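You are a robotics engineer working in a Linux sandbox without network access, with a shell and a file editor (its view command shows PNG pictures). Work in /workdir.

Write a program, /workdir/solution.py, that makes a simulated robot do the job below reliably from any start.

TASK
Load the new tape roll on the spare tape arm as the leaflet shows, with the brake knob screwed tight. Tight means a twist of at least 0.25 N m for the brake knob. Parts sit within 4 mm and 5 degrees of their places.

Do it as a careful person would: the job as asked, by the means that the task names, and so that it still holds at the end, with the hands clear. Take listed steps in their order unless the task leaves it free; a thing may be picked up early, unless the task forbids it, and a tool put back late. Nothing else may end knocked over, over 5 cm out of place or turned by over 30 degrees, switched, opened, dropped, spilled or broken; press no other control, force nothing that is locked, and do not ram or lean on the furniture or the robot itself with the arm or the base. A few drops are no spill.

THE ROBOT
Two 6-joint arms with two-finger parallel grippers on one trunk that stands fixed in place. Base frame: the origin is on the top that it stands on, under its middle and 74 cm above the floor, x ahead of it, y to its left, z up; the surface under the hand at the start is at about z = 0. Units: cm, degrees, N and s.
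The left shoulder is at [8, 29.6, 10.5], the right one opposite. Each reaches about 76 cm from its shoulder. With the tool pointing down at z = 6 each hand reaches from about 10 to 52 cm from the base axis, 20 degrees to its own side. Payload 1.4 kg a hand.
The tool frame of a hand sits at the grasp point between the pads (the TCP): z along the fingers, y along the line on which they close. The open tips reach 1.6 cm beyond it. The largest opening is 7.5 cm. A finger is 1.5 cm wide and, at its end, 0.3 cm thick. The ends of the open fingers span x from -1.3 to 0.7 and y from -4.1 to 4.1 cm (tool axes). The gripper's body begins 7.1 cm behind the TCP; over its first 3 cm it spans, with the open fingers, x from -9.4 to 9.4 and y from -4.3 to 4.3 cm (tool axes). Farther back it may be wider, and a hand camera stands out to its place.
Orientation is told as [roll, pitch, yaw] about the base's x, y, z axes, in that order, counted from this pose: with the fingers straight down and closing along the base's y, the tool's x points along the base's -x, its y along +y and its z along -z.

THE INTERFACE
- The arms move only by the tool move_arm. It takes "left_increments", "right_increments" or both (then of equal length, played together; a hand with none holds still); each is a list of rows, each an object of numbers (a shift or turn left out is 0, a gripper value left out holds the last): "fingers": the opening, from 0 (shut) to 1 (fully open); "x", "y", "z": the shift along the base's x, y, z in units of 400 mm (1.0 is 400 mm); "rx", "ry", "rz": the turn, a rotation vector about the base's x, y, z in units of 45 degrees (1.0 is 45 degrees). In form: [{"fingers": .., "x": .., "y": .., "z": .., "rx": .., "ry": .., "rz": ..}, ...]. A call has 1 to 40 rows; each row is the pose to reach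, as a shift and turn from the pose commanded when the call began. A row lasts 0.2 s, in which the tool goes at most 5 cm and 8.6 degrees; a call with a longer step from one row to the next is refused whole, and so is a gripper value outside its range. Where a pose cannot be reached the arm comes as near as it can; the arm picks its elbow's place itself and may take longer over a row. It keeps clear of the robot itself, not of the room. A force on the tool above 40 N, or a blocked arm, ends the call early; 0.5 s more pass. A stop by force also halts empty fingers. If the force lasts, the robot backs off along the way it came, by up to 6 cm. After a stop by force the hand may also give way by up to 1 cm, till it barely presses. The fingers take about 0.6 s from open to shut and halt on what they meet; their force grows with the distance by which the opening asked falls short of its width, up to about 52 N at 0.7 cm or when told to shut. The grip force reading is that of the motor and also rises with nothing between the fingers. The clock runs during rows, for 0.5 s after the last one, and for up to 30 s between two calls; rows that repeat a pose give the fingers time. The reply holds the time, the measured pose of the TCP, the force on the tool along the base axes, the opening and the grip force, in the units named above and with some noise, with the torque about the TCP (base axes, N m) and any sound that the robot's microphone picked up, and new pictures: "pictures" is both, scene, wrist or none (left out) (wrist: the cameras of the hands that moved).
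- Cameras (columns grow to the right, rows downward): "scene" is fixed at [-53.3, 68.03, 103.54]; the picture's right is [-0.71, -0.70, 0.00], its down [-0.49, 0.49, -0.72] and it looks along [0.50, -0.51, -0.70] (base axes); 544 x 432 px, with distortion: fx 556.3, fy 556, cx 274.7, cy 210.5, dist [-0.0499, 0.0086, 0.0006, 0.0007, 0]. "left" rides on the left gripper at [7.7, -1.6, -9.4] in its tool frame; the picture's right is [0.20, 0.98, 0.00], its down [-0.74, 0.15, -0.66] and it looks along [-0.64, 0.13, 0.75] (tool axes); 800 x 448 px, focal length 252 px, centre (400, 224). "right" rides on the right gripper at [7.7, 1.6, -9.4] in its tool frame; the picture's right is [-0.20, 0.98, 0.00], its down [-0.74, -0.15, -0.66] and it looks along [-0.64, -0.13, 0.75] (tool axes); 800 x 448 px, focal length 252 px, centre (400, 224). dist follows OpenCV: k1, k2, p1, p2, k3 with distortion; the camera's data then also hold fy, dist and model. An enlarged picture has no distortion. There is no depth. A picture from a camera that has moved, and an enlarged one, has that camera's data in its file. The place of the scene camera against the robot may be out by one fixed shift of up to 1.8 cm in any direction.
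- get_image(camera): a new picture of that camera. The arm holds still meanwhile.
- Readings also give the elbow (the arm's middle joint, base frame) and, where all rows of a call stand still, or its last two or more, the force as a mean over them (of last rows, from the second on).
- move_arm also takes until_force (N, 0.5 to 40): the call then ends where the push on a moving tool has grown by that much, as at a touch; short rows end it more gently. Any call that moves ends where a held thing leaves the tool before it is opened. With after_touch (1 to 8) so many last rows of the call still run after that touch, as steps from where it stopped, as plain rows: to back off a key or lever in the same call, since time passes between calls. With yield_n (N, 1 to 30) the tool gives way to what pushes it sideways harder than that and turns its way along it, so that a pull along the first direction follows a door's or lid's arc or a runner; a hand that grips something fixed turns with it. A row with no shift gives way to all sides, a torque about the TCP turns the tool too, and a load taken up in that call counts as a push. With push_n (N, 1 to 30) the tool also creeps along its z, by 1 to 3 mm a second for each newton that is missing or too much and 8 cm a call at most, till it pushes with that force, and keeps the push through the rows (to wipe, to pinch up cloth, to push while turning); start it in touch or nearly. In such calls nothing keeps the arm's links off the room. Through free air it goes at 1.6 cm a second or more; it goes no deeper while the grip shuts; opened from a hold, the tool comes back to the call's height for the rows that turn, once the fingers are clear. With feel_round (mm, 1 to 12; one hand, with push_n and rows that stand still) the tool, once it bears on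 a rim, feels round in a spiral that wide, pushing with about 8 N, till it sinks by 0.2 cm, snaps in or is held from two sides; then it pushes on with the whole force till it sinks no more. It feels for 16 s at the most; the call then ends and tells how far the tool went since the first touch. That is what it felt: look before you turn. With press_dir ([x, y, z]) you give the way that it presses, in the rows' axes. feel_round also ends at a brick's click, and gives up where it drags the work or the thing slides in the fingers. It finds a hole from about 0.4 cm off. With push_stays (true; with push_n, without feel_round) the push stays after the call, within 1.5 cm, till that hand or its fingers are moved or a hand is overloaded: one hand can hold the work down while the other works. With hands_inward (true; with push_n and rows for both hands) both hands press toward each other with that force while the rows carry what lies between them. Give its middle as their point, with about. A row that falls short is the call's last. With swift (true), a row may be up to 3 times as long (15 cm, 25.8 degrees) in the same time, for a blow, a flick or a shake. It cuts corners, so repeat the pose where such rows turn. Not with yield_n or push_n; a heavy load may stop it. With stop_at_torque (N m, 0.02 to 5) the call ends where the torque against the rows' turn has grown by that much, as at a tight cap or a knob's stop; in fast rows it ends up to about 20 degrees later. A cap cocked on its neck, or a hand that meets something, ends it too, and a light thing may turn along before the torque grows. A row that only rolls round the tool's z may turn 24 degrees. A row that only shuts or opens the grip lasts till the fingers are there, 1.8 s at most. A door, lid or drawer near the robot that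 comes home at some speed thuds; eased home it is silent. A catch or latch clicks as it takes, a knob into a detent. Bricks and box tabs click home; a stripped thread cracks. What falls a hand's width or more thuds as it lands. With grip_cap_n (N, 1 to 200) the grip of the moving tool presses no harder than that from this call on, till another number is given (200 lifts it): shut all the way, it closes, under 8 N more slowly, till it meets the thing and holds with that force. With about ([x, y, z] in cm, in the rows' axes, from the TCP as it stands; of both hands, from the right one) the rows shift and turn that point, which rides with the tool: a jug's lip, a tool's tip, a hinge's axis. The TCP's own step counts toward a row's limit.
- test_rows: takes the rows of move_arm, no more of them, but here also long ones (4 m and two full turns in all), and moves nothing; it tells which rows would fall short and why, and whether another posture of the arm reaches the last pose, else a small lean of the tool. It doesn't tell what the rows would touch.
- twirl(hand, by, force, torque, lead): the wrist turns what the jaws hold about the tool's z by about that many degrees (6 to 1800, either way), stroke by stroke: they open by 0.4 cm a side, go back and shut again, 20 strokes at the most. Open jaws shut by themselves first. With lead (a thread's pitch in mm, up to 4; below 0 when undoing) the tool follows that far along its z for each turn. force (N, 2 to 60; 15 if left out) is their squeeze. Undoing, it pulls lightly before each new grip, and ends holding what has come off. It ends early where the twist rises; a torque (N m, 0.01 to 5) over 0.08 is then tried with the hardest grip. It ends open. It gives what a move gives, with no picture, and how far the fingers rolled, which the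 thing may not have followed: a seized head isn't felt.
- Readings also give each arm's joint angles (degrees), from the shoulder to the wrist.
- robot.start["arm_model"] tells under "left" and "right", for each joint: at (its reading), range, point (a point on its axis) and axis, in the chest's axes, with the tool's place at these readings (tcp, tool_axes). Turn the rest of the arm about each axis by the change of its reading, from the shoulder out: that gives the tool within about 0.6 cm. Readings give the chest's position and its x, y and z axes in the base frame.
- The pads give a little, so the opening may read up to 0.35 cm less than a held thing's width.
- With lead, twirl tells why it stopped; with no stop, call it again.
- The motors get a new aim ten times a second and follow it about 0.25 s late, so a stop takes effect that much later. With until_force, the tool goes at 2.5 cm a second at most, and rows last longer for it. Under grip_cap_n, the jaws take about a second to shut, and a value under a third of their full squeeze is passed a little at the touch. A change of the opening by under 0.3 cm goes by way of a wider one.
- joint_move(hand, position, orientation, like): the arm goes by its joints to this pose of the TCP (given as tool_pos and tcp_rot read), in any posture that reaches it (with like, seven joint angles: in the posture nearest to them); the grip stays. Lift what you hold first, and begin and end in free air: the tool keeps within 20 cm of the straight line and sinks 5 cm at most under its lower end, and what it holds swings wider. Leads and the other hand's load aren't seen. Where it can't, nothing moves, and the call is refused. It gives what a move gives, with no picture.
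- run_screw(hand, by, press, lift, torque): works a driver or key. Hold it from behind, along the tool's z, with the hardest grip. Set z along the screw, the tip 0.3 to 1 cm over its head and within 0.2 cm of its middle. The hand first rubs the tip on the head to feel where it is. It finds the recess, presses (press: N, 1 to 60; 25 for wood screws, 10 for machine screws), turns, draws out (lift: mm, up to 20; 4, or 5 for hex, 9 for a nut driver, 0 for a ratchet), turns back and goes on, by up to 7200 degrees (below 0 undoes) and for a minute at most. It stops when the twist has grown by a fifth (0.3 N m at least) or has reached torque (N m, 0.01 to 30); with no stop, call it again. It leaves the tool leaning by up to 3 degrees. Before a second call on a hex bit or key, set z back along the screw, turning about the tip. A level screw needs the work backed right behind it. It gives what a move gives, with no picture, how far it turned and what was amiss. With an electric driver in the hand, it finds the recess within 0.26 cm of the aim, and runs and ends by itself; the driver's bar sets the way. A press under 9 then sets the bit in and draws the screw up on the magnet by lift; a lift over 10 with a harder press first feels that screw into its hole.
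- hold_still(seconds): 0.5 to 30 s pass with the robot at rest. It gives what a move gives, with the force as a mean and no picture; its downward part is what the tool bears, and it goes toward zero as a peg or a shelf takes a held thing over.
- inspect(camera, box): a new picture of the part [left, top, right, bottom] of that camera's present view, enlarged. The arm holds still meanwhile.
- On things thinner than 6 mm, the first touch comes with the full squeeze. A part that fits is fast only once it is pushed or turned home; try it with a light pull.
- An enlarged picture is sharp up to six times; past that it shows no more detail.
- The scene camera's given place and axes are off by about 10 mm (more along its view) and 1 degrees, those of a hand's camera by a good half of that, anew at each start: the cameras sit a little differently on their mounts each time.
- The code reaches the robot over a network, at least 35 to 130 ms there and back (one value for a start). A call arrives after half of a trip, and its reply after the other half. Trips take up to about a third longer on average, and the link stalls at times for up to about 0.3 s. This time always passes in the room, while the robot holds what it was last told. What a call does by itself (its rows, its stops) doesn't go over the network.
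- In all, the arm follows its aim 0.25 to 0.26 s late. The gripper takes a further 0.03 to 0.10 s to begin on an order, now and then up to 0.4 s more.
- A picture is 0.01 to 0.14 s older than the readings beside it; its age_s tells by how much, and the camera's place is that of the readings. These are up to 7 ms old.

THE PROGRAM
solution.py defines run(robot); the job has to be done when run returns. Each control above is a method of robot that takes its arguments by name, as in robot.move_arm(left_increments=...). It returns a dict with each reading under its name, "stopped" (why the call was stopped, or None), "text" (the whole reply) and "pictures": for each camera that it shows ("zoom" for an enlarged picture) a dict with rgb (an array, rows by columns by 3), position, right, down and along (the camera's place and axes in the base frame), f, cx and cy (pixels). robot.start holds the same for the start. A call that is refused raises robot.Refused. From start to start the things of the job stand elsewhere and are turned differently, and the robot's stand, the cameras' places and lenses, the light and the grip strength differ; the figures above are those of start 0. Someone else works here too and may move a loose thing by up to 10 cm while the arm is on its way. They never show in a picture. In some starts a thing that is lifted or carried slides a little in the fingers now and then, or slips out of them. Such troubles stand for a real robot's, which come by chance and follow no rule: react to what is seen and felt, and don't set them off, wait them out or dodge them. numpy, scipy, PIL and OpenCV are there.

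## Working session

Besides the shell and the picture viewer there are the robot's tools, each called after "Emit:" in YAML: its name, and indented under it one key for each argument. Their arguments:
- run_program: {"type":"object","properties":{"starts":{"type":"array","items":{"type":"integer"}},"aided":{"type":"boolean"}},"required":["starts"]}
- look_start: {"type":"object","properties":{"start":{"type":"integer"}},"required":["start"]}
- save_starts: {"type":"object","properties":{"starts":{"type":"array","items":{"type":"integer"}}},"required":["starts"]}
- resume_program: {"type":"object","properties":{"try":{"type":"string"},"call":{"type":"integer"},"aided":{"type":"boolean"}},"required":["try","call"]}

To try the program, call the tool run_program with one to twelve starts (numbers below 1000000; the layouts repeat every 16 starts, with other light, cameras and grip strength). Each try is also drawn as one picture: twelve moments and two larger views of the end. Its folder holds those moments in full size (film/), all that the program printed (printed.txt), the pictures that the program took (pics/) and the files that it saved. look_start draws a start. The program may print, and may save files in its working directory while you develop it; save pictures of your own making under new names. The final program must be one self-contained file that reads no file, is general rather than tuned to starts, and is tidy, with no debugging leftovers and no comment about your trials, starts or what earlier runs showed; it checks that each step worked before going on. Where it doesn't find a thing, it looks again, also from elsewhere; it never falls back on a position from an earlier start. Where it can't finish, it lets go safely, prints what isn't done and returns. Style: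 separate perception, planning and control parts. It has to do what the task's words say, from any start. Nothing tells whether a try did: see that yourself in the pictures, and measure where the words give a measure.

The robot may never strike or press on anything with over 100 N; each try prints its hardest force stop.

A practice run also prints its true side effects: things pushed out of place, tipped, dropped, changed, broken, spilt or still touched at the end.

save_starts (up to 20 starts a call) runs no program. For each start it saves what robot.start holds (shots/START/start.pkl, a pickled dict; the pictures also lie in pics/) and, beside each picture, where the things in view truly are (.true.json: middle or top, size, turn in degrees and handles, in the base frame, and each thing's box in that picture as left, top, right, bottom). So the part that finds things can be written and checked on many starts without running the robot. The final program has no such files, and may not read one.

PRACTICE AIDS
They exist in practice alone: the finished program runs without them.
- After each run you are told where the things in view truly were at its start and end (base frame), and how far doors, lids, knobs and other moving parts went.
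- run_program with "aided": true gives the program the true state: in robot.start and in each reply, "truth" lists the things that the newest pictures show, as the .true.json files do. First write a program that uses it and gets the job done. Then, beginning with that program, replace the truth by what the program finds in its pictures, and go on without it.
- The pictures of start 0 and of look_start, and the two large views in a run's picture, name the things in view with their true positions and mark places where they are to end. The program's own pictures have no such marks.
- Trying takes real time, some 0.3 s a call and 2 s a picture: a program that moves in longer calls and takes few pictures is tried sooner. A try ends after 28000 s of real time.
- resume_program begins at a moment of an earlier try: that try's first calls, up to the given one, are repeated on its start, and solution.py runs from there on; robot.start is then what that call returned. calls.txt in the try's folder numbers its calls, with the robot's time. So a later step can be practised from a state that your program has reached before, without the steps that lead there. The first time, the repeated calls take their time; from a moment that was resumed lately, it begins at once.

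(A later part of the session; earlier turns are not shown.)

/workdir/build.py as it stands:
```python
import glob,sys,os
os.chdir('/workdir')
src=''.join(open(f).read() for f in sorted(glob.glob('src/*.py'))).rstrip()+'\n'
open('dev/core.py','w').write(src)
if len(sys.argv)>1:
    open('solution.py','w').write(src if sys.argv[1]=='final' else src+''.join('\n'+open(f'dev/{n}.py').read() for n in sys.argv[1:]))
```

```bash
cd /workdir && cat src/d_planning.py
```

```text
# ======================================================================================
# Planning: grips, places to look from, and ways that keep clear
# ======================================================================================

SURVEY = np.radians([(turn, -5, 68, 83, 52, 112) for turn in (50, 20, -15, -50)])
SURVEY_AGAIN = np.radians([(turn, -25, 95, 80, 90, 0) for turn in (85, 55, 25, -5, -35, -65)])
WATCH = np.radians((-30, -5, 68, 83, 52, 112))
HOVER = SPINDLE_TIP + 1.6       # height of a part's underside as it comes over the spindle
FRONT = 37.0                    # beyond this the leaflet may stand, leaning back
START_STEPS = 5                 # steps of 7.5 degrees by which the knob is started on its thread
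LIMIT_MARGIN = 3 * DEG
JOINT_COST = np.array([1.0, 1.0, 0.8, 0.6, 0.5, 0.3])

OBSTACLES = {name: [Tube(thing.radius, 0, thing.height)] for name, thing in THINGS.items()}
OBSTACLES["hub"] = [Tube(4.8, 0, 0.3), Tube(3.8, 0, 4.7), Tube(1.3, 0, 6.6)]
OBSTACLES["disc"] = THINGS["disc"].solids
OBSTACLES["arm"] = [box((-2.8, 20), (-3, 3), (0, 3.4)), box((7, 17), (-5.5, 5.5), (0, 2.5)), Tube(0.6, 0, SPINDLE_TIP)]


def load_balls(name):
    """Balls that fill a carried part, in its own frame."""
    layers = {"hub": ((4.0, 0.8, 0.85, 16), (2.0, 0.8, 0.85, 8), (0, 0.8, 0.85, 1), (2.0, 3.0, 1.9, 6)),
              "roll": ((6.0, 2.3, 2.4, 16), (7.1, 1.0, 1.1, 24), (4.8, 1.0, 1.1, 16)),
              "disc": ((4.4, 0.8, 0.85, 16), (2.4, 0.8, 0.85, 9), (0, 1.0, 1.05, 1)),
              "knob": ((1.2, 1.15, 1.2, 6), (0, 1.15, 1.2, 1))}[name]
    return np.vstack([np.c_[ring(r, z, count), np.full(count, size)] for r, z, size, count in layers])


def tallest(world):
    """The height of the tallest part that is not mounted or held; it may be pushed anywhere."""
    return max((THINGS[name].height for name in ORDER if world.parent.get(name) is None), default=0)


def outreach(world, hand, postures):
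    """For each posture, how far forward a board that leans back must stand to be clear of the arm."""
    centres, radii = world.balls(hand, postures)
    x, z = centres[..., 0] + radii, centres[..., 2]
    return np.where(z - radii < 28, x - 0.5 * z, 0).max(-1)


def clearance(world, hand, postures, gap=None, skip=(), others=None, floor=0.0):
    """For each posture, how far the arm and its load stay from everything else.

    Things named in `skip` don't count.  `others` are the postures of the other arm to keep clear of.
    The fingers and the load keep above the height `floor`, if one is given.
    """
    tool, joints = world.arm(hand, postures)
    centres, radii = robot_balls(tool, joints, world.gap[hand] if gap is None else gap)
    body, wrist = centres[..., :LINK_BALLS - 4, :], LINK_BALLS
    low = wrist + len(HAND_BALLS)
    for name in world.on(hand):
        load = load_balls(name)
        centres = np.concatenate([centres, carry(tool @ world.value[name], load[:, :3])], -2)
        radii = np.r_[radii, load[:, 3]]

    def apart(these, other_centres, other_radii):
        gaps = length(centres[..., these, None, :] - other_centres[..., None, :, :]) - other_radii
        return (gaps - radii[these, None]).min((-1, -2))

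    moving = slice(2, None)
    heights = centres[..., 2] - radii
    room = [heights[..., 2:low].min(-1) if floor is None else heights[..., 2:].min(-1) - floor,
            apart(moving, MAST_BALLS[:, :3], MAST_BALLS[:, 3]),
            apart(slice(wrist, None), body[..., :6, :], radii[:6])]
    for q in [None] if others is None else others:
        room.append(apart(moving, *world.balls(other_hand(hand), q)) - 1.0)
    for name, parent in world.parent.items():
        if parent != hand and name not in skip:
            local = carry(inverse(world.pose(name)), centres[..., moving, :])
            room += [(solid.distance(local) - radii[moving]).min(-1) for solid in OBSTACLES[name]]
    return np.min(room, axis=0)


def find_way(world, hand, goal, margin=2.5):
    """Postures from where the arm is to `goal`, joined by joint moves that keep clear."""
    start = world.q[hand]
    ends = np.array([start, goal])
    floor = tallest(world)
    end_room, end_places = clearance(world, hand, ends, floor=floor), world.arm(hand, ends)[0][:, :3, 3]
    front = max(FRONT, outreach(world, hand, ends).max() + 0.5)

    def clear(postures):
        away = length(world.arm(hand, postures)[0][:, None, :3, 3] - end_places)
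        needed = np.minimum((end_room - 0.3 + 0.12 * away).min(1), margin)
        return (clearance(world, hand, postures, floor=floor) > needed) & (outreach(world, hand, postures) < front)

    def passable(a, b):
        return clear(np.linspace(a, b, int(np.abs(b - a).max() / (1.5 * DEG)) + 3)).all()

    if passable(start, goal):
        return [goal]
    random = np.random.default_rng(1)
    limits = world.chain[hand].limits + (LIMIT_MARGIN, -LIMIT_MARGIN)
    for spread in (0.6, 1.0, 2.0):
        share = np.clip(random.uniform(-0.4, 1.4, (300, 1)), 0, 1)
        nodes = start + share * (goal - start) + spread * random.normal(size=(300, 6)) * np.radians([8, 16, 14, 12, 6, 6])
        nodes = np.clip(nodes, *limits.T)
        nodes = np.vstack([ends, nodes[clear(nodes)][:120]])
        cost = length((nodes[:, None] - nodes) * JOINT_COST) + 0.05
        checked = np.zeros(cost.shape, bool)
        for _ in range(400):
            before = shortest_path(cost, indices=0, return_predecessors=True)[1]
            if before[1] < 0:
                break
            route = [1]
            while route[0] != 0:
                route.insert(0, before[route[0]])
            for a, b in zip(route, route[1:]):
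                if not checked[a, b] and not passable(nodes[a], nodes[b]):
                    cost[a, b] = cost[b, a] = np.inf
                    break
                checked[a, b] = checked[b, a] = True
            else:
                return list(nodes[route[1:]])
    raise Setback(f"no clear way for the {hand} arm")


@dataclass
class Grip:
    """How a hand holds a part: leaning outward by `tilt`, pointing toward `azimuth`."""
    name: str
    hand: str
    tilt: float
    side: int           # the side of the roll's wall that is held
    azimuth: float = 0.0

    def pose(self, place):
        """The tool's pose when the part stands at the pose `place`, whose turn does not count."""
        thing = THINGS[self.name]
        axes = turned((0, 0, self.azimuth)) @ turned((0, -self.tilt, 0)) @ np.diag([-1.0, 1, -1])
        tip = (0, 0, thing.grip_height) + self.side * thing.grip_offset * axes[:, 1]
        return unspun(place) @ frame(tip - FINGERTIP * axes[:, 2], axes)

    def approach(self, world, place):
        """The pose, above whatever stands about, from which the fingers go straight in."""
        thing = THINGS[self.name]
        rise = max(thing.height, tallest(world) - place[2, 3]) + 2.8 - thing.grip_height
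        if length(place[:2, 3] - world.pose("arm")[:2, 3]) < 3:
            return shift(z=max(rise, SPINDLE_TIP + 1.5 - place[2, 3] - thing.grip_height)) @ self.pose(place)
        return self.pose(place) @ shift(z=-rise / np.cos(self.tilt))

    def opening(self):
        return min(THINGS[self.name].grip_width + 2.6, FULL_GAP)


def on_spindle(world, height):
    return world.pose("arm") @ shift(z=height)


def carrying_pose(world, grip, place):
    """The tool's pose that puts the part, as it truly sits in the fingers, at `place`."""
    held = world.value[grip.name]
    return unspun(place) @ spin(heading(grip.pose(place) @ held)) @ inverse(held)


def bearing(world, hand, place):
    """The direction from an arm's foot to a place."""
    dx, dy, _ = place[:3, 3] - world.arm(hand)[1][0]
    return np.arctan2(dy, dx)


def posture_for(world, hand, poses, place):
    """Postures for tool poses near `place`, in the arm's usual bend, and their margins."""
    inward = world.chain[hand].axes[0, 2]
    return world.posture(hand, poses, np.r_[inward * bearing(world, hand, place), np.radians([15, 85, 60, 90, 0])])


def rate_grips(world, style, place, turns, poses_of, skip):
    """The grips of one style, turned by `turns` from the bearing, and their costs (infinite: not possible)."""
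    grips = [replace(style, azimuth=bearing(world, style.hand, place) + turn) for turn in turns]
    q, margin = posture_for(world, style.hand, np.array([poses_of(grip) for grip in grips]), place)
    margin = margin.min(1)
    able = margin > LIMIT_MARGIN
    costs = np.full(len(grips), np.inf)
    if able.any():
        q = q[able]
        room = clearance(world, style.hand, q, style.opening(), skip, [WATCH], floor=None).min(1)
        cost = (np.abs(turns[able]) / (60 * DEG) + 2 * np.maximum(1 - margin[able] / (12 * DEG), 0)
                + 3 * np.maximum(1 - room / 3, 0) + np.maximum(45 * DEG - q[..., 2].min(1), 0)
                + np.maximum(outreach(world, style.hand, q).max(1) - FRONT, 0) / 3)
        costs[able] = np.where(room > 0.8, cost, np.inf)
    return grips, costs


def table_grip(world, style, place):
    """The best grip of a style for taking or leaving a part at a place on the table: (cost, grip)."""
    grips, costs = rate_grips(world, style, place, np.radians(np.arange(-105, 106, 15)),
                              lambda grip: [grip.pose(place), *between(grip.pose(place), grip.approach(world, place), 3)],
                              [style.name])
    return costs.min(), grips[costs.argmin()]


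def spindle_grips(world, style, heights):
    """The grips of a style that can hold a part on the spindle at all of `heights`, and their costs."""
    grips, costs = rate_grips(world, style, on_spindle(world, 0), np.radians(np.arange(-60, 61, 7.5)),
                              lambda grip: [grip.pose(on_spindle(world, z)) for z in heights],
                              [*world.on("arm"), style.name, "arm"])
    if style.name == "roll":
        finger = np.array([grip.azimuth for grip in grips]) + style.side * 82 * DEG
        from_gap = np.abs(wrap(finger - heading(world.pose("hub")) - 60 * DEG, 120 * DEG))
        costs += np.where(from_gap < 22 * DEG, from_gap / (20 * DEG), np.inf)
    return grips, costs


def spindle_grip(world, style):
    """The best grip of a style for lowering a part onto the spindle: (cost, grip)."""
    grips, costs = spindle_grips(world, style, (HOVER + 1.5 * (style.name == "roll"), THINGS[style.name].seat - 0.5))
    if style.name == "knob":        # it has to be turned onto the thread before the fingers let go
        costs += np.r_[[np.inf] * START_STEPS, costs[:-START_STEPS]] / 2
    return costs.min(), grips[costs.argmin()]


def grip_styles(name):
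    """(cost, style) for every way of holding a part."""
    return [(abs(tilt - 20) / 15, Grip(name, hand, tilt * DEG, side)) for hand in HANDS for tilt in range(5, 50, 5)
            for side in ((1, -1) if THINGS[name].grip_offset else (1,))]


def cheapest(plans):
    """The rest of the (cost, ...) tuple with the least cost; None if none is possible."""
    cost, *plan = min(plans, key=lambda plan: plan[0], default=(np.inf,))
    return plan if np.isfinite(cost) else None


def mounting_styles(world, name):
    """(cost, grip at the spindle) for every style in which a part can be mounted."""
    rated = [(cost, *spindle_grip(world, style)) for cost, style in grip_styles(name)]
    return [(cost + more, grip) for cost, more, grip in rated if np.isfinite(more)]


def plan_transfer(world, name, styles=None):
    """The grips at the table and at the spindle with which one hand can mount a part; None if none can."""
    plans = []
    for cost, at_spindle in mounting_styles(world, name) if styles is None else styles:
        more, at_table = table_grip(world, at_spindle, world.pose(name))
        plans.append((cost + more, at_table, at_spindle))
    return cheapest(plans)


def mounted_before(name):
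    """The places that the parts before `name` will have, for `World.supposing`."""
    return {earlier: ("arm", shift(z=THINGS[earlier].seat)) for earlier in ORDER[:ORDER.index(name)]}


def in_the_way(world, name):
    """The later parts that could no longer be lifted once `name` is on the spindle."""
    foot = world.pose("arm")[:2, 3]
    return [later for later in ORDER[ORDER.index(name) + 1:] if later in world.on(None)
            and length(world.pose(later)[:2, 3] - foot) < THINGS[name].radius + THINGS[later].radius + 2.5]


def free_spots(world, name):
    """Places on the table with room all round for a part, nearest first."""
    radius = THINGS[name].radius
    spots = np.array([(x, y, 1.0) for x in np.arange(14, FRONT - radius - 2, 3) for y in np.arange(-45, 46, 3)])
    room = [length(spots[:, :2] - world.pose("arm")[:2, 3]) - THINGS["roll"].radius - 2,
            *(length(spots[:, :2] - world.arm(hand)[1][0, :2]) - 9 for hand in HANDS)]
    for other in ["arm", *world.on(None)]:
        if other != name:
            room += [solid.distance(carry(inverse(world.pose(other)), spots)) for solid in OBSTACLES[other]]
    spots = spots[np.min(room, axis=0) > radius + 4.5]
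    return [shift(x, y) for x, y, _ in spots[np.argsort(length(spots - world.pose(name)[:3, 3]))]]


def plan_relay(world, name):
    """Two grips and a spot: moving a part there lets one hand mount it when its turn has come."""
    takes = [(cost, *table_grip(world, style, world.pose(name))) for cost, style in grip_styles(name)]
    takes = sorted(((cost + more, grip) for cost, more, grip in takes if np.isfinite(more)), key=lambda take: take[0])
    later = {earlier: place for earlier, place in mounted_before(name).items() if world.parent.get(earlier) != "arm"}
    with world.supposing(**later):
        styles = sorted(mounting_styles(world, name), key=lambda style: style[0])[:4]
    for limit in (1.5, np.inf):
        for spot in free_spots(world, name)[:80]:
            with world.supposing(**later, **{name: (None, spot)}):
                if min((table_grip(world, style, spot)[0] for _, style in styles), default=np.inf) >= limit:
                    continue
            for _, at_table in takes[:6]:
                cost, at_spot = table_grip(world, at_table, spot)
                if cost < 2 * limit:
                    return at_table, at_spot, spot
    raise Setback(f"no hand can bring the {THINGS[name].title} within reach")


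def plan_strokes(world):
    """The grip in the middle of the widest easy arc for turning the knob, and how far that reaches to each side."""
    plans = []
    for cost, style in grip_styles("knob"):
        grips, low = spindle_grips(world, style, (THREAD_START + 0.5, THINGS["knob"].seat - 0.5))
        _, high = spindle_grips(world, style, (HOVER,))
        plans += [(cost + high[k] + low[k - n:k + n + 1].max() - n, grips[k], n * 7.5 * DEG)
                  for n in range(3, 9) for k in range(n, len(grips) - n)]
    if not cheapest(plans):
        raise Setback("no hand can turn the knob")
    return cheapest(plans)


def viewpoint(world, hand, points, elevation, others=None, across=None, unlike=()):
    """A posture from which a hand's camera has `points` in clear sight, from about `elevation`.

    It keeps clear of the other arm at `others`, looks across the level direction `across`,
    and stays away from the camera places in `unlike`.
    """
    random = np.random.default_rng(2)
    q = random.uniform(*np.radians([(-70, -70, 40, -20, 45, -110), (110, 45, 140, 84, 135, 110)]), (30000, 6))
    mount = world.value[hand, "mount"]
    tool = world.arm(hand, q)[0]
    eyes = (tool @ mount)[:, :3, 3]
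    sight = np.mean(points, 0) - eyes
    rise = np.arcsin(-unit(sight)[:, 2])
    cost = (np.abs(rise - elevation) / (12 * DEG) + np.abs(length(sight) - 22) / 6
            + length((q - world.q[hand]) * JOINT_COST) / 1.5)
    if across is not None:
        cost += 3 * np.abs(unit(sight[:, :2]) @ unit(across[:2]))
    for eye in unlike:
        cost += 10 * (length(eyes - eye) < 8)
    in_tool = np.einsum("npi,nij->npj", points - tool[:, None, :3, 3], tool[:, :3, :3])
    seen = carry(inverse(mount), in_tool)
    framed = np.flatnonzero((np.abs(seen[..., :2]) < seen[..., 2:] * (1.35, 0.8)).all((1, 2)))
    framed = framed[np.argsort(cost[framed])][:4000]
    rays = (in_tool[framed] - mount[:3, 3]).reshape(-1, 3)
    hidden = np.isfinite(HAND_SHADE.hit(mount[:3, 3], rays)).reshape(len(framed), -1).any(1)
    best = framed[~hidden][:700]
    for other in [None] if others is None else others:
        centres, radii = (column[:LINK_BALLS + len(HAND_BALLS)] for column in world.balls(other_hand(hand), other))
        lines = points - eyes[best, None]
        share = np.clip(np.einsum("npi,nbi->npb", lines, centres - eyes[best, None]) / (lines ** 2).sum(-1)[..., None], 0, 1)
        miss = length(eyes[best, None, None] + share[..., None] * lines[:, :, None] - centres)
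        cost[best] += 5 * (miss < radii).any(2).mean(1)
    best = best[(clearance(world, hand, q[best], others=others, floor=tallest(world)) > 3.5)
                & (outreach(world, hand, q[best]) < FRONT)]
    if not len(best):
        raise Setback(f"no place for the {hand} camera to look from")
    return q[best[cost[best].argmin()]]
```

```bash
cd /workdir && cat src/e_control.py src/f_looking.py
```

```text
# ======================================================================================
# Control: moving the arms and taking pictures
# ======================================================================================

DITHER = np.radians([0.6, 1.0, -1.0, 1.0, 0.8, 0.7])


class Stopped(Setback):
    """The robot ended a move early."""


class Arm:
    """Drives one arm through postures (as its motors read them) and keeps track of its command."""

    def __init__(self, rig, hand):
        self.rig, self.world, self.hand = rig, rig.world, hand
        self.chain = self.world.chain[hand]
        self.aim = self.world.q[hand].copy()    # the posture it is told to have
        self.sag = np.zeros(6)                  # what a load adds to that
        self.opening = FULL_GAP

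    def load(self):
        return next(iter(self.world.on(self.hand)), None)

    def pose(self):
        """Where the tool truly is."""
        return self.world.pose(self.hand)

    def resting(self):
        """The posture it would come to if its joints had no friction."""
        return self.aim + self.sag

    def aimed_pose(self):
        return self.world.arm(self.hand, self.resting())[0]

    def postures(self, poses):
        q, margin = self.world.posture(self.hand, np.asarray(poses), self.resting())
        if np.min(margin) < 0:
            raise Setback(f"the {self.hand} arm cannot reach there")
        return q

    def play(self, postures, **options):
        """One row for each posture."""
        for first in range(0, len(postures), 40):
            aims = np.asarray(postures[first:first + 40]) - self.sag
            start, poses = self.chain.forward(self.aim)[0], self.chain.forward(aims)[0]
            steps = np.c_[(poses - start)[:, :3, 3] / 40, turn_of(poses[:, :3, :3] @ start[:3, :3].T) / (45 * DEG)]
            rows = [dict(zip(("x", "y", "z", "rx", "ry", "rz"), step), fingers=self.opening / FULL_GAP)
                    for step in steps.tolist()]
            reply = self.rig.call("move_arm", **{self.hand + "_increments": rows}, **options)
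            cut_short = reply["stopped"] or "out of reach" in reply["text"]
            self.aim = self.world.q[self.hand].copy() if cut_short else aims[-1]
            self.rig.check_loads()
            if cut_short:
                raise Stopped(f"the {self.hand} arm stopped: {reply['stopped'] or 'out of reach'}")

    def glide(self, postures, pace=3.5, **options):
        """Through the postures by joint moves, at `pace` cm a row at most, easing in and out."""
        corners = [self.resting(), *postures]
        dense = np.vstack([corners[0], *(np.linspace(a, b, 31)[1:] for a, b in zip(corners, corners[1:]))])
        poses = self.chain.forward(dense)[0]
        swing = length(turn_of(poses[1:, :3, :3] @ np.swapaxes(poses[:-1, :3, :3], 1, 2)))
        way = np.maximum(length(np.diff(poses[:, :3, 3], axis=0)), swing / (1.9 * DEG))
        rows = np.r_[0, np.cumsum(way / pace + 1e-9)]
        speed = np.minimum(np.arange(1, int(rows[-1]) + 4), 3.0)
        progress = np.cumsum(np.minimum(speed, speed[::-1]) if len(speed) > 5 else np.ones(len(speed)))
        self.play(np.array([np.interp(progress / progress[-1] * rows[-1], rows, column) for column in dense.T]).T,
                  **options)

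    def travel(self, goal):
        if np.abs(goal - self.resting()).max() > 3 * DEG:
            self.glide(find_way(self.world, self.hand, goal), 2.5 if self.load() else 4.0)

    def travel_to(self, pose, place):
        q, margin = posture_for(self.world, self.hand, pose, place)
        if margin < 0:
            raise Setback(f"the {self.hand} arm cannot reach there")
        self.glide(find_way(self.world, self.hand, q), 2.5 if self.load() else 4.0)

    def slide(self, pose, pace=1.0):
        """Take the tool straight to a true pose."""
        self.glide(self.postures(between(self.aimed_pose(), pose, 6)), pace)

    def withdraw(self, pose):
        """Take the tool straight toward a true pose, as far as the arm reaches."""
        q, margin = self.world.posture(self.hand, between(self.aimed_pose(), pose, 12), self.resting())
        reachable = q[np.minimum.accumulate(margin) > 0]
        if len(reachable):
            self.glide(reachable, 1.0)

    def settle(self, strength=1.6):
        """Shake the friction out of the joints with a fading dither, and learn where the arm rests."""
        fade = strength * np.r_[np.linspace(1, 0, 9) * (-1) ** np.arange(9), 0]
        self.play(self.resting() + fade[:, None] * DITHER)
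        if self.load():
            self.sag = self.world.q[self.hand] - self.aim
        else:
            self.aim, self.sag = self.world.q[self.hand].copy(), np.zeros(6)

    def relax(self):
        """Aim at where the arm is, so that it neither bears nor presses."""
        self.sag = np.zeros(6)
        self.glide([self.world.q[self.hand]])

    def set_fingers(self, opening):
        self.opening = opening
        self.play([self.resting()] * 5)

    def grips(self, name):
        return abs(self.world.gap[self.hand] - THINGS[name].grip_width) < 0.6


class Rig:
    """The robot, with every reply passed on to the filter."""

    def __init__(self, robot):
        self.robot, self.reply = robot, robot.start
        self.world = World(robot.start)
        self.arms = {hand: Arm(self, hand) for hand in HANDS}
        self.tints = {hand: [] for hand in HANDS}

    def call(self, control, **arguments):
        try:
            self.reply = getattr(self.robot, control)(**arguments)
        except self.robot.Refused as refusal:
            raise Setback(f"{control} was refused: {refusal}") from refusal
        self.world.read(self.reply)
        return self.reply

    def check_loads(self):
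        for arm in self.arms.values():
            name = arm.load()
            if name and self.world.gap[arm.hand] < THINGS[name].grip_width - 1.2:
                self.world.lose(name)
                arm.sag = np.zeros(6)
                raise Setback(f"the {THINGS[name].title} slipped out of the fingers")

    def tint(self, hand):
        return np.median(self.tints[hand], axis=0) if self.tints[hand] else 1.0

    def wide_view(self, hand, learn_tint=False):
        picture = self.robot.get_image(camera=hand)["pictures"][hand]
        tint = table_tint(self.world, View(hand, picture, self.reply)) if learn_tint else None
        if tint is not None:
            self.tints[hand].append(tint)
        return View(hand, picture, self.reply, self.tint(hand))

    def close_view(self, hand, points):
        """An enlarged picture of some points; None if the camera does not face them."""
        whole = View(hand, self.robot.start["pictures"][hand], self.reply)
        seen = carry(inverse(self.world.pose(whole.camera)), points)
        pixels = whole.project(seen[seen[:, 2] > 3])
        if not whole.inside(pixels).any():
            return None
        low, high = np.clip([pixels.min(0), pixels.max(0)], 0, whole.size)
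        half = whole.size / 2 * np.clip(((high - low + 12) / whole.size).max(), 1 / 6, 1)
        middle = np.clip((low + high) / 2, half, whole.size - half)
        reply = self.robot.inspect(camera=hand, box=np.r_[middle - half, middle + half].round().astype(int).tolist())
        return View(hand, reply["pictures"]["zoom"], self.reply, self.tint(hand))


# ======================================================================================
# The job: looking
# ======================================================================================

ON_TABLE = np.r_[1, 1, 0.01, 0.1 * DEG, 0.1 * DEG, 3 * DEG]     # doubt about a thing that stands on the table
SLIDE = np.r_[0.25, 0.03, 0.25, 0.3 * DEG, 3 * DEG, 0.3 * DEG]  # how a held part can slide between the pads


def extent(world, name, margin=0.6):
    """Points that enclose a thing (of the tape arm: its spindle and what lies round its foot)."""
    thing = THINGS[name]
    if name == "arm":
        local = np.vstack([ring(4.0 + margin, 0, 8), ring(margin, SPINDLE_TIP + margin, 4)])
    else:
        local = np.vstack([ring(thing.radius + margin, z, 12) for z in (-margin, thing.height + margin)])
    return carry(world.pose(name), local)


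def study(rig, hand, names, any_turn=False):
    """Enlarge some things in a hand's camera and refine them; tells for each what `track` found."""
    view = rig.close_view(hand, np.vstack([extent(rig.world, name) for name in names]))
    return [view and track(rig.world, view, name, any_turn) for name in names]


def study_load(rig, arm, observer=None):
    """Measure how a part sits in the fingers, where it may have slid since the last look."""
    world, name = rig.world, arm.load()
    pads = inverse(world.value[name]) @ shift(z=FINGERTIP / 2)
    for allowance in (1, 4):
        world.loosen(name, allowance * SLIDE, pads)
        if any([study(rig, hand, [name])[0] for hand in (arm.hand, observer) if hand]):
            return
    arm.set_fingers(0)
    raise Setback(f"the {THINGS[name].title} does not show in the fingers")


def glance(rig, hand):
    """Check what is known against a wide view, and find anew what is lost or has been moved."""
    world, view = rig.world, rig.wide_view(hand)
    track(world, view, hand)
    gone = [name for name in list(world.parent) if track(world, view, name) is False and name in world.on(None)]
    for name in gone + [name for name in THINGS if name not in world.parent]:
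        before = world.save()
        if locate(world, [view], [name]):
            world.restore(before)


def leave_start(rig):
    for arm in rig.arms.values():
        arm.slide(shift(-6, 0, 8) @ arm.aimed_pose() @ nudge(np.r_[0, 0, 0, 0, -15 * DEG, 0]), 2.0)
    for arm in rig.arms.values():
        arm.glide([np.radians((-10, -25, 85, 80, 90, 0))], 4.0)


def survey(rig):
    """Look over the whole table from above, find the things and calibrate both arms on them."""
    world, views = rig.world, []
    for hand, arm in rig.arms.items():
        for posture in SURVEY:
            arm.travel(posture)
            views.append(rig.wide_view(hand, learn_tint=True))
            track(world, views[-1], hand)
            views[-1].slopes.clear()
        arm.travel(WATCH)
    locate(world, views, ("roll", "disc", "arm", "hub", "knob"))
    calibrate(world, views)
    world.read(rig.reply)


def search(rig, name):
    """Look from one place after another until a lost thing is found."""
    for postures, arm in product((SURVEY, SURVEY_AGAIN), rig.arms.values()):
        for posture in postures:
            if name not in rig.world.parent:
                arm.travel(posture)
                glance(rig, arm.hand)
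        arm.travel(WATCH)
    if name not in rig.world.parent:
        raise Setback(f"the {THINGS[name].title} is not to be seen")


def watch_spindle(rig, hand, radius, heights, others=None, across=None):
    """Bring a hand's camera to where it sees a stretch of the spindle from the side."""
    points = carry(rig.world.pose("arm"), np.vstack([ring(radius, z, 6) for z in heights]))
    rig.arms[hand].travel(viewpoint(rig.world, hand, points, 22 * DEG, others, across))
    glance(rig, hand)


def study_spindle(rig, hand):
    """Refine a camera against the tape arm and what is on it already."""
    return any(study(rig, hand, ["arm", *rig.world.on("arm")]))


def measure_seat(rig, name, hands):
    """Measure a part that was let go on the spindle."""
    world = rig.world
    for allowance in (1, 3):
        world.loosen(name, allowance * np.r_[0.15, 0.15, 0.4, 2 * DEG, 2 * DEG, 0])
        if any([study(rig, hand, [name], any_turn=True)[0] for hand in hands]):
            return
    world.lose(name)
    raise Setback(f"the {THINGS[name].title} does not show on the spindle")


def sits_at(world, name, height):
    """Whether a part is on the spindle, upright, and no higher than `height`."""
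    if world.parent.get(name) != "arm":
        return False
    pose = world.value[name]
    return length(pose[:2, 3]) < 0.35 and pose[2, 3] < height + 0.3 and lean(pose) < 3.5 * DEG
```

```bash
cd /workdir && cat src/g_handling.py src/h_job.py
```

```text
# ======================================================================================
# The job: handling
# ======================================================================================

TIGHT = 0.5         # N m beyond the joints' friction: twice what the task asks
THREAD_TURNS = (THREAD_START - THINGS["knob"].seat) / THREAD_PITCH


def reach_for(rig, grip):
    """Bring the open fingers round a part, guided by close looks."""
    world, arm, name = rig.world, rig.arms[grip.hand], grip.name
    expected = world.pose(name)

    def look(any_turn):
        if world.parent[name] is None:
            world.loosen(name, 0.3 * ON_TABLE)
        if not study(rig, grip.hand, [name], any_turn)[0]:
            world.lose(name)
            raise Setback(f"the {THINGS[name].title} is not where it was")

    arm.opening = grip.opening()
    arm.travel_to(grip.approach(world, expected), expected)
    arm.settle()
    before = {other: world.pose(other)[:3, 3] for other in world.parent}
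    glance(rig, grip.hand)
    look(any_turn=True)
    if any(length(world.pose(other)[:3, 3] - place) > 1.5 for other, place in before.items()):
        raise Setback("something has been moved")
    arm.slide(grip.approach(world, world.pose(name)))
    arm.glide(arm.postures(between(arm.aimed_pose(), grip.pose(world.pose(name)) @ shift(z=-0.4), 6)), 1.0, until_force=18)
    arm.settle(1.0)
    look(any_turn=False)
    arm.slide(shift(z=-0.2) @ grip.pose(world.pose(name)))


def close_on(rig, grip):
    arm = rig.arms[grip.hand]
    arm.set_fingers(0)
    if not arm.grips(grip.name):
        rig.world.lose(grip.name)
        raise Setback(f"the fingers missed the {THINGS[grip.name].title}")


def take(rig, grip):
    """Pick a part up and lift it clear."""
    world, arm, name = rig.world, rig.arms[grip.hand], grip.name
    reach_for(rig, grip)
    close_on(rig, grip)
    place = world.pose(name)
    world.hand_over(name, grip.hand, np.r_[[0.25] * 3, 3 * DEG, 3 * DEG, 4 * DEG])
    clear = grip.approach(world, place)
    arm.slide(shift(z=3.0) @ grip.pose(place))
    arm.slide(shift(z=max(HOVER - place[2, 3] - (clear - grip.pose(place))[2, 3], 0) if place[2, 3] > 2 else 2.0) @ clear)
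    arm.settle()
    study_load(rig, arm)


def lower(rig, grip, place, slack):
    """Lower the held part until it stops, wiggling it past whatever it catches on.

    True if it stopped within `slack` above `place`.
    """
    world, arm = rig.world, rig.arms[grip.hand]

    def height():
        return (inverse(place) @ world.pose(grip.name))[2, 3]

    aim, wiggles = height(), 0
    while True:
        before, aim = height(), aim - 0.7
        arm.slide(carrying_pose(world, grip, place @ shift(z=aim)), 0.4)
        if height() < -1.0:
            return False
        if before - height() > 0.25 or height() - aim < 0.8:
            continue
        if height() > slack:
            study_load(rig, arm)
        if height() < slack or wiggles == 2:
            return height() < slack
        wiggles += 1
        a = np.linspace(0, 4 * np.pi, 28)[1:]
        sway = np.sin(a / 4)[:, None] * np.c_[np.cos(a), np.sin(a), 0 * a, 4 * DEG * np.cos(a / 2), 4 * DEG * np.sin(a / 2), 0 * a]
        arm.play(arm.postures([carrying_pose(world, grip, place @ shift(z=aim) @ nudge(0.35 * wiggles * twist))
                               for twist in sway]))
        aim = min(aim + 0.7, height())


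def let_go(rig, grip, parent):
    """Open the fingers without dragging the part, and draw them out."""
    world, arm, name = rig.world, rig.arms[grip.hand], grip.name
    arm.relax()
    world.hand_over(name, parent, np.r_[0.1, 0.1, 0.1, DEG, DEG, 4 * DEG])
    arm.set_fingers(THINGS[name].grip_width + (0.8 if name == "roll" else 2.0))
    arm.withdraw(grip.approach(world, world.pose(name)))


def put_down(rig, grip, spot):
    """Stand the held part on the table."""
    world, arm, name = rig.world, rig.arms[grip.hand], grip.name
    arm.travel_to(carrying_pose(world, grip, shift(z=tallest(world) + 3) @ spot), spot)
    arm.settle()
    glance(rig, grip.hand)
    study_load(rig, arm)
    if clearance(world, grip.hand, arm.postures([carrying_pose(world, grip, spot)]), floor=None)[0] < 0.5:
        raise Setback("the place on the table is no longer free")
    arm.slide(carrying_pose(world, grip, shift(z=1.0) @ spot))
    if not lower(rig, grip, spot, 0.8):
        raise Setback(f"the {THINGS[name].title} did not come down on the table")
    let_go(rig, grip, None)
    x, y, _ = world.pose(name)[:3, 3]
    world.put(name, None, shift(x, y) @ spin(heading(world.pose(name))), 0.4 * ON_TABLE)
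    if not study(rig, grip.hand, [name], any_turn=True)[0]:
        world.lose(name)
        raise Setback(f"the {THINGS[name].title} does not stand where it was put")


def line_up(rig, grip, height):
    """Hold the part over the spindle until both cameras agree that it is on the axis."""
    world, arm, observer = rig.world, rig.arms[grip.hand], other_hand(grip.hand)
    for _ in range(4):
        arm.slide(carrying_pose(world, grip, on_spindle(world, height)))
        arm.settle(1.2)
        sighted = [study_spindle(rig, hand) for hand in (grip.hand, observer)]
        study_load(rig, arm, observer)
        miss = inverse(on_spindle(world, height)) @ world.pose(grip.name)
        if any(sighted) and length(miss[:2, 3]) < {'roll': 0.25, 'knob': 0.1}.get(grip.name, 0.13) and lean(miss) < 1.2 * DEG:
            return


def mount(rig, grip):
    """Lower the held part onto the spindle, let go and see how it sits.  The knob is started on its thread."""
    world, arm, observer = rig.world, rig.arms[grip.hand], other_hand(grip.hand)
    name, thing = grip.name, THINGS[grip.name]
    rest = THREAD_START if name == "knob" else thing.seat
    arm.travel_to(carrying_pose(world, grip, on_spindle(world, HOVER)), world.pose("arm"))
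    arm.settle()
    way = arm.postures([carrying_pose(world, grip, on_spindle(world, z)) for z in np.linspace(HOVER, rest, 3)])
    watch_spindle(rig, observer, min(thing.radius, 5), (thing.seat, HOVER + 0.7 * thing.height), way,
                  (world.pose("arm") - world.pose((grip.hand, "mount")))[:3, 3])
    study_load(rig, arm, observer)
    for _ in range(3):
        line_up(rig, grip, thing.capture + 0.6)
        if lower(rig, grip, on_spindle(world, rest), min(0.35 * (thing.capture - rest), 0.9)):
            break
        arm.slide(carrying_pose(world, grip, on_spindle(world, thing.capture + 1.2)), 0.5)
    else:
        raise Setback(f"the {thing.title} does not go onto the spindle")
    if name == "knob":
        turned_grip = replace(grip, azimuth=grip.azimuth - START_STEPS * 7.5 * DEG)
        arm.glide(arm.postures([carrying_pose(world, replace(grip, azimuth=azimuth), on_spindle(world, rest - 0.7))
                                for azimuth in np.linspace(grip.azimuth, turned_grip.azimuth, 5)]), 2.0)
        grip = turned_grip
    let_go(rig, grip, "arm")
    measure_seat(rig, name, (observer, grip.hand))
    if not sits_at(world, name, rest):
        raise Setback(f"the {thing.title} does not sit right")
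    world.hold_to(name, shift(z=rest), (0.1, 0.1, 0.1 if name == "knob" else 0.05, 0.5 * DEG, 0.5 * DEG))


class Screwing:
    """Turns the knob stroke by stroke, with the hand swinging round the spindle."""

    def __init__(self, rig):
        self.rig, self.world = rig, rig.world
        self.grip, self.reach = plan_strokes(rig.world)
        self.arm = rig.arms[self.grip.hand]
        self.idle_twists = []

    def pose(self, turn, press=0.0):
        grip = replace(self.grip, azimuth=self.grip.azimuth + turn)
        return grip.pose(on_spindle(self.world, self.world.value["knob"][2, 3] - press))

    def position(self):
        """How far the hand has truly swung from the middle of its arc."""
        return heading(self.arm.pose() @ inverse(self.pose(0)))

    def swing(self, turn, press=0.0, pace=4.0, **options):
        now = heading(self.arm.aimed_pose() @ inverse(self.pose(0)))
        self.arm.glide(self.arm.postures([self.pose(a, press) for a in np.linspace(now, turn, 13)[1:]]), pace, **options)

    def twist(self):
        """The torque with which the knob resists being turned clockwise, joint friction included."""
        reply, hand = self.rig.reply, self.grip.hand
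        lever = (self.arm.pose() - self.world.pose("arm"))[:3, 3] / 100
        return reply[hand + "_wrist_torque"][2] + np.cross(lever, reply[hand + "_wrist_force"])[2]

    def regrip(self, turn):
        self.arm.set_fingers(THINGS["knob"].grip_width + 1.6)
        self.swing(turn)
        close_on(self.rig, self.grip)

    def stroke(self, sense, press):
        """One stroke, clockwise if `sense` is 1.  True if the knob resisted before its end."""
        self.regrip(sense * self.reach)
        start, resisted = self.position(), False
        try:
            self.swing(-sense * self.reach, press, 2.5, **({"stop_at_torque": 0.3} if sense > 0 else {}))
            self.idle_twists += [self.twist()] * (sense > 0)
        except Stopped:
            resisted = True
        turn = self.position() - start
        self.world.turn("knob", turn)
        self.world.value["knob"] = shift(z=turn / (2 * np.pi) * THREAD_PITCH) @ self.world.value["knob"]
        return resisted

    def measure(self):
        """The knob's height as the camera sees it, with the fingers open in the middle of their arc."""
        self.arm.set_fingers(self.grip.opening())
        self.swing(0.0)
        self.arm.settle(1.0)
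        study_spindle(self.rig, self.grip.hand)
        self.world.loosen("knob", (0.02, 0.02, 0.3, 0.5 * DEG, 0.5 * DEG, 0))
        if not study(self.rig, self.grip.hand, ["knob"], any_turn=True)[0]:
            raise Setback("the brake knob does not show between the fingers")
        return self.world.value["knob"][2, 3]

    def run_down(self):
        """Screw the knob down until it resists.  False if it does not follow the thread."""
        strokes = int(np.ceil(2 * np.pi / self.reach))      # for two turns
        height = self.world.value["knob"][2, 3]
        for _ in range(int(THREAD_TURNS)):
            press = 0.6 if height > THREAD_START - 0.12 else 0.15
            if any(self.stroke(1, press) for _ in range(strokes)):
                return True
            height = self.measure()
        return False

    def pull_tight(self):
        """Go on in small steps until the measured twist is high enough; returns it."""
        friction = max(np.median(self.idle_twists), 0) if self.idle_twists else 0.2
        twists = []
        for _ in range(3):
            self.regrip(self.reach / 2)
            for turn in np.arange(self.reach / 2, -self.reach, -4 * DEG)[1:]:
                self.arm.play(self.arm.postures([self.pose(turn)] * 2))
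                twists.append(self.twist() - friction)
                if min(twists[-3:]) > TIGHT and len(twists) >= 3:
                    self.arm.relax()
                    return min(twists[-3:])
            self.arm.relax()
        raise Setback("the brake knob does not get tight")

    def undo(self):
        """Screw the knob back up until it is loose."""
        for _ in range(int((THREAD_START - self.world.value["knob"][2, 3]) / THREAD_PITCH * np.pi / self.reach) + 3):
            self.stroke(-1, 0.0)

    def leave(self):
        self.arm.set_fingers(self.grip.opening())
        self.swing(0.0)
        self.arm.withdraw(self.grip.approach(self.world, self.world.pose("knob")))


def tighten(rig):
    """Screw the knob down on the disc and tighten it; returns the twist that was measured."""
    screwing = Screwing(rig)
    rig.arms[other_hand(screwing.grip.hand)].travel(WATCH)
    reach_for(rig, screwing.grip)
    if not screwing.run_down() or screwing.measure() > THINGS["knob"].seat + 0.3:
        screwing.undo()
        screwing.leave()
        return None
    twist = screwing.pull_tight()
    screwing.leave()
    return twist


# ======================================================================================
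# The job: the order of the steps, and what to do after a setback
# ======================================================================================

TRIES = 12


def stand_back(rig):
    for arm in sorted(rig.arms.values(), key=lambda arm: -arm.pose()[2, 3]):
        if not arm.load():
            arm.opening = FULL_GAP
            arm.travel(WATCH)


def set_aside(rig, name):
    at_table, at_spot, spot = plan_relay(rig.world, name)
    take(rig, at_table)
    put_down(rig, at_spot, spot)
    stand_back(rig)


def fit(rig, name):
    """Bring a part from wherever it is onto the spindle."""
    world = rig.world
    for needed in ("arm", name):
        if needed not in world.parent:
            search(rig, needed)
    for later in in_the_way(world, name):
        set_aside(rig, later)
    if world.parent[name] == "arm":
        plan = cheapest(mounting_styles(world, name))
        plan = plan and plan * 2
    else:
        plan = plan_transfer(world, name)
        if not plan:
            set_aside(rig, name)
            plan = plan_transfer(world, name)
    if not plan:
        raise Setback(f"no hand can bring the {THINGS[name].title} to the spindle")
    take(rig, plan[0])
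    mount(rig, plan[1])


def back_out(arm):
    """Open empty fingers and draw them back from among the things."""
    world = arm.world
    arm.relax()
    arm.set_fingers(min(max(arm.opening, world.gap[arm.hand] + 1.0), FULL_GAP))
    rise = max(tallest(world), SPINDLE_TIP * (length((arm.pose() - world.pose("arm"))[:2, 3]) < 10)) + 4 - arm.pose()[2, 3]
    if rise > 0:
        arm.withdraw(arm.pose() @ shift(z=-1.1 * rise))


def put_away(rig, arm):
    """Stand a held part on the nearest free place."""
    world, name = rig.world, arm.load()
    part = world.pose(name)
    if length((part - world.pose("arm"))[:2, 3]) < 3 and part[2, 3] < HOVER:
        arm.slide(shift(z=HOVER - part[2, 3]) @ arm.aimed_pose(), 0.5)
    stand_back(rig)
    axes = world.value[name][:3, :3]
    style = Grip(name, arm.hand, np.arctan2(-axes[0, 2], -axes[2, 2]), 1 if world.value[name][1, 3] < 0 else -1)
    for spot in free_spots(world, name):
        cost, grip = table_grip(world, style, spot)
        if np.isfinite(cost):
            return put_down(rig, grip, spot)
    raise Setback(f"no free place for the {THINGS[name].title}")


def recover(rig):
    """Get both hands empty and clear."""
    for _ in range(3):
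        try:
            for arm in rig.arms.values():
                if not arm.load():
                    back_out(arm)
            for arm in rig.arms.values():
                if arm.load():
                    put_away(rig, arm)
            return stand_back(rig)
        except Setback as setback:
            print(f"While clearing the hands: {setback}.")


def persist(rig, step, *arguments):
    """Repeat a step until it gives a result."""
    for _ in range(TRIES):
        try:
            result = step(rig, *arguments)
            stand_back(rig)
            if result:
                return result
        except Setback as setback:
            print(f"Setback: {setback}.")
            recover(rig)
    return None


def seat_part(rig, name):
    if not sits_at(rig.world, name, THINGS[name].seat):
        fit(rig, name)
    return True


def fasten_knob(rig):
    if not sits_at(rig.world, "knob", THREAD_START):
        fit(rig, "knob")
    twist = tighten(rig)
    if twist is None:
        stand_back(rig)
        fit(rig, "knob")
    return twist


def run(robot):
    rig = Rig(robot)
    leave_start(rig)
    survey(rig)
    for name in ORDER[:-1]:
        if not persist(rig, seat_part, name):
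            print("Not done:", name)
            return
    twist = persist(rig, fasten_knob)
    print("Done" if twist else "Not done: knob", twist)
```

```bash
cd /workdir && cat dev/devlog.py dev/drops.py dev/dropset.py dev/t_fallen.py dev/edit.py; ls dev runs | head -120
```

```text
import pickle,time,sys,traceback,copy
np.set_printoptions(precision=2,suppress=True,linewidth=200)
class Log:
    def __init__(s,robot):
        s.r=robot;s.start=robot.start;s.Refused=robot.Refused;s.f=open('log.pkl','wb');s.n=0;s.truth={};s.put('start',{},robot.start);s.t=0
    def put(s,n,k,r):
        r=dict(r);r['pictures']={c:dict(p,rgb=cv2.imencode('.jpg',p['rgb'][...,::-1],[cv2.IMWRITE_JPEG_QUALITY,98,cv2.IMWRITE_JPEG_SAMPLING_FACTOR,cv2.IMWRITE_JPEG_SAMPLING_FACTOR_444])[1],bgr=True) for c,p in r.get('pictures',{}).items()}
        for t in r.get('truth') or []: s.truth[t['name'].split()[-1]]=t
        pickle.dump((n,k,r),s.f);s.f.flush()
    def __getattr__(s,n):
        if n.startswith('__'): raise AttributeError(n)
        def f(**k):
            r=getattr(s.r,n)(**k);s.n+=1;s.put(n,k,r);s.t=r.get('time_s',s.t)
            odd=[l for l in r['text'].split('\n') if not l.startswith(('left_','right_','time_s','chest','left joints','right joints'))]
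            if odd and n not in('inspect','get_image'): note('!',odd)
            return r
        return f
DETAIL=open('detail.txt','w')
def note(*a):
    print(f'[{RIG[0].robot.n} {RIG[0].robot.t:.0f}s]',*a,file=DETAIL,flush=True)
_print=print
def say(*a):
    _print(f'[{RIG[0].robot.n}]',*a);note('**',*a)
_track,_match=track,match_outline
VIEWS=open('views.pkl','wb');LAST=[];STATES=open('states.pkl','wb')
def match_outline(w,v,k,*a):
    m=_match(w,v,k,*a);LAST.append(m);return m
def track(w,v,key,*a,**k):
    LAST.clear();r=_track(w,v,key,*a,**k);ms=[m for m in LAST if m]
    if ms:
        m=max(ms,key=lambda m:m.quality)
        if RIG[0].robot.n>23 and key not in HANDS: note(f'      {v.hand} x{v.focal/251.6:.1f} {key} {r} n{m.count} q{m.quality:.2f}',m.twist[:3],np.degrees(m.twist[3:]))
        pickle.dump(dict(n=RIG[0].robot.n,hand=v.hand,key=key,ok=r,q_=m.quality,value=w.value,parent=w.parent,q=w.q,gap=w.gap,tint=RIG[0].tint(v.hand),focal=v.focal),VIEWS);VIEWS.flush()
    return r
RIG=[]
_Rig=Rig
def Rig(robot):
    RIG.append(_Rig(Log(robot)));return RIG[0]
def tell(name):
    rig=RIG[0];w=rig.world
    if name not in w.parent or 'arm' not in w.parent: return f'{name} lost'
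    t=rig.robot.truth.get(name);P=w.pose(name);A=w.pose('arm')
    c=carry(P,[(0,0,THINGS[name].height/2)])[0]-A[:3,3]
    return f"{name}@{w.parent[name]} {c} lean {lean(P)/DEG:.1f}"+(f" | truth {t['centre']} {t['tilt']}" if t else '')
def feel(arm):
    r=arm.rig.reply;h=arm.hand;D=arm.pose();A=arm.aimed_pose()
    return f'z {D[2,3]:.2f} lag {(D-A)[:3,3]} {np.degrees(turn_of(D[:3,:3]@A[:3,:3].T))} F {r[h+"_wrist_force"]} M {r[h+"_wrist_torque"]} gap {r[h+"_finger_gap"]}'
def snapshot(tag):
    rig=RIG[0];w=rig.world
    pickle.dump(dict(n=rig.robot.n,tag=tag,w=(w.value,w.parent,w.covariance,w.q,w.gap),tints=rig.tints,reply=dict(rig.reply,pictures={}),arms={h:(a.aim,a.sag,a.opening) for h,a in rig.arms.items()}),STATES);STATES.flush()
def short(x):
    if isinstance(x,Grip): return f'<{x.name} {x.hand} t{x.tilt/DEG:.0f} s{x.side} a{x.azimuth/DEG:.0f}>'
    if isinstance(x,np.ndarray) and x.shape==(4,4): return str(x[:3,3])
    if isinstance(x,Arm): return x.hand
    return str(x) if isinstance(x,(str,int,float,bool)) else ''
def traced(f,owner=None):
    def g(*a,**k):
        name=next((x.name if isinstance(x,Grip) else x for x in a if isinstance(x,Grip) or isinstance(x,str) and x in THINGS),None)
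        if name is None: name=next((x.load() for x in a if isinstance(x,Arm)),None)
        if f.__name__ in('fit','tighten','recover','search'): snapshot(f.__name__)
        note('>',f.__name__,*map(short,a))
        try: r=f(*a,**k)
        except Setback as e: note('X',f.__name__,e);raise
        if owner: note('<',f.__name__,short(r),'twist %.2f'%a[0].twist(),feel(a[0].arm),tell('knob'))
        else: note('<',f.__name__,short(r),tell(name) if name else '')
        return r
    return g
for _n in 'fit tighten recover search set_aside take reach_for put_down mount line_up lower let_go study_load measure_seat put_away'.split(): globals()[_n]=traced(globals()[_n])
for _n in 'stroke measure pull_tight undo'.split(): setattr(Screwing,_n,traced(getattr(Screwing,_n),True))
_slide=Arm.slide
def slide(s,*a,**k):
    _slide(s,*a,**k)
    if s.load(): note('    slide',feel(s))
Arm.slide=slide
_survey=survey
def survey(rig):
    _survey(rig)
    for n in THINGS: note(tell(n))
    if 'arm' in rig.world.parent: note('spindle',rig.world.pose('arm')[:3,3],heading(rig.world.pose('arm'))/DEG)
def print(*a,**k):
    if k: _print(*a,**k)
    else: say(*a)
class Finished(BaseException): pass
PLAN={}
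_mount=mount
def mount(rig,grip):
    w=rig.world;arm=rig.arms[grip.hand];name=grip.name
    if PLAN['left'].get(name,0)==0: return _mount(rig,grip)
    PLAN['left'][name]-=1
    share=PLAN['rng'].uniform(.1,.95);call=rig.call
    def dropping(control,**k):
        rows=k[arm.hand+'_increments']
        for r in rows[int(share*len(rows)):]: r['fingers']=(THINGS[name].grip_width+.7)/7.5
        rig.call=call
        try: return call(control,**k)
        finally: w.lose(name);arm.opening=THINGS[name].grip_width+.7
    rig.call=dropping
    try: arm.travel_to(carrying_pose(w,grip,on_spindle(w,HOVER)),w.pose('arm'))
    except Stopped: pass
    arm.sag=np.zeros(6)
    recover(rig);rig.robot.get_image(camera='scene')
    t=rig.robot.truth[name];print('DROP',name,round(share,2),t['centre'],t['tilt'])
    if t['tilt']>2 or abs(t['centre'][2]-THINGS[name].height/2)>.3:
        snapshot('dropped');print('resume at',rig.robot.n)
        for a in rig.arms.values():
            for q in SURVEY:
                a.travel(q);v=rig.wide_view(a.hand);track(w,v,a.hand)
            a.travel(WATCH)
        raise Finished
    if not any(PLAN['left'].values()): raise Finished
    raise Setback('dropped')
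_run=run
def run(robot):
    PLAN['rng']=rng=np.random.default_rng(int(abs(robot.start['left_tool_pos'][0]*1e4+robot.start['right_tool_pos'][1]*100)))
    import os
    k=len([f for f in os.listdir('/workdir/tmp/dropcount')]) if os.path.isdir('/workdir/tmp/dropcount') else int(rng.integers(4))
    try: open(f'/workdir/tmp/dropcount/{k}','w')
    except Exception: k=int(rng.integers(4))
    PLAN['left']={ORDER[k%4]:6}
    try: _run(robot)
    except Finished: pass
import sys;sys.path.insert(0,'/workdir/dev')
from replay import *
from core import *
CASES={16:(256,'knob'),17:(145,'roll'),18:(178,'knob'),19:(129,'roll'),22:(43,'hub'),23:(71,'hub'),25:(176,'disc'),26:(217,'disc'),28:(240,'knob'),30:(162,'roll'),31:(196,'disc')}
def case(s):
    n,name=CASES[s];R=Run(f'015_start{s}');st=[x for x in stream(f'/workdir/runs/015_start{s}/states.pkl') if x['tag']=='dropped'][-1]
    w=World(R.start);w.value,w.parent,w.covariance,w.q,w.gap=st['w'];views=[];reply=st['reply']
    for c,k,r in R.log[n+1:]:
        if c=='get_image': h=k['camera'];views.append(View(h,dec(r)['pictures'][h],reply,np.median(st['tints'][h],axis=0)))
        else: reply=r
    return w,views,name,R.truth(len(R.log))[name],R
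if __name__=='__main__':
    ims=[]
    for s in CASES:
        w,views,name,t,R=case(s);crops=[]
        for v in views:
            w.read(v.reply);p=carry(inverse(w.pose(v.camera)),[t['centre']])[0];px=v.project(p[None])[0]
            if p[2]>5 and v.inside(px,10): crops.append(cv2.resize(cv2.getRectSubPix(v.rgb,(100,80),tuple(px)),None,fx=2,fy=2,interpolation=cv2.INTER_CUBIC))
        crops=(crops+[np.zeros((160,200,3))]*8)[:8];ims.append((255*np.clip(np.hstack(crops)/255,0,1)**.75).astype(np.uint8))
    sheet(ims,'/workdir/tmp/a.png',1)
import sys,time;sys.path.insert(0,'/workdir/dev')
from dropset import *
np.set_printoptions(precision=2,suppress=True,linewidth=200)
for s in map(int,sys.argv[1:]):
    w,views,name,t,R=case(s);t0=time.time();c=Clues(w,views,name);P=c.places()
    print(s,name,'truth',t['centre'],t['tilt'],'spindle',w.pose('arm')[:2,3],'places',[p.tolist() for p in P[:5]],round(time.time()-t0,1))
    for m,p in c.poses(P[0]): print('   ',round(m,3),carry(p,[(0,0,THINGS[name].height/2)])[0],round(lean(p)/DEG),'gap',round(c.support_gap(p),2),round(time.time()-t0,1),flush=True)
def sub(p,*pairs):
    p='/workdir/src/'+p;s=open(p).read()
    for a,b in pairs:
        assert s.count(a)==1,(p,a,s.count(a))
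        s=s.replace(a,b)
    open(p,'w').write(s)
def swap(p,start,end,new):
    p='/workdir/src/'+p;s=open(p).read()
    i=s.index(start);j=s.index(end,i) if end else len(s)
    open(p,'w').write(s[:i]+new+s[j:])
dev:
__pycache__
ba.py
base.py
bench.py
core.py
devlog.py
dims.py
drops.py
dropset.py
edit.py
errfit.py
errfit2.py
errmodel.py
exp1_body.py
exp2_body.py
fing.py
fing2.py
measure.py
measure2.py
raw.py
refit.py
replay.py
resume0.py
t_cal.py
t_det.py
t_fallen.py
t_fing.py
t_plan.py
vcat.py
viz.py

runs:
002_start1
003_start7
004_start12
004_start14
004_start15
004_start3
004_start4
004_start5
004_start7
004_start9
005_start15
005_start4
006_start4
007_start4
008_start4
009_start6
010_start6
011_start6
012_start6
013_start0
013_start1
013_start2
013_start3
014_start10
014_start11
014_start12
014_start13
014_start14
014_start15
014_start4
014_start5
014_start6
014_start7
014_start8
014_start9
015_start16
015_start17
015_start18
015_start19
015_start21
015_start22
015_start23
015_start25
015_start26
015_start28
015_start30
015_start31
```

```bash
cd /workdir && python build.py final && tail -12 solution.py && wc -l solution.py
```

```text
def run(robot):
    rig = Rig(robot)
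    leave_start(rig)
    survey(rig)
    for name in ORDER[:-1]:
        if not persist(rig, seat_part, name):
            print("Not done:", name)
            return
    twist = persist(rig, fasten_knob)
    print("Done" if twist else "Not done: knob", twist)
1977 solution.py
```

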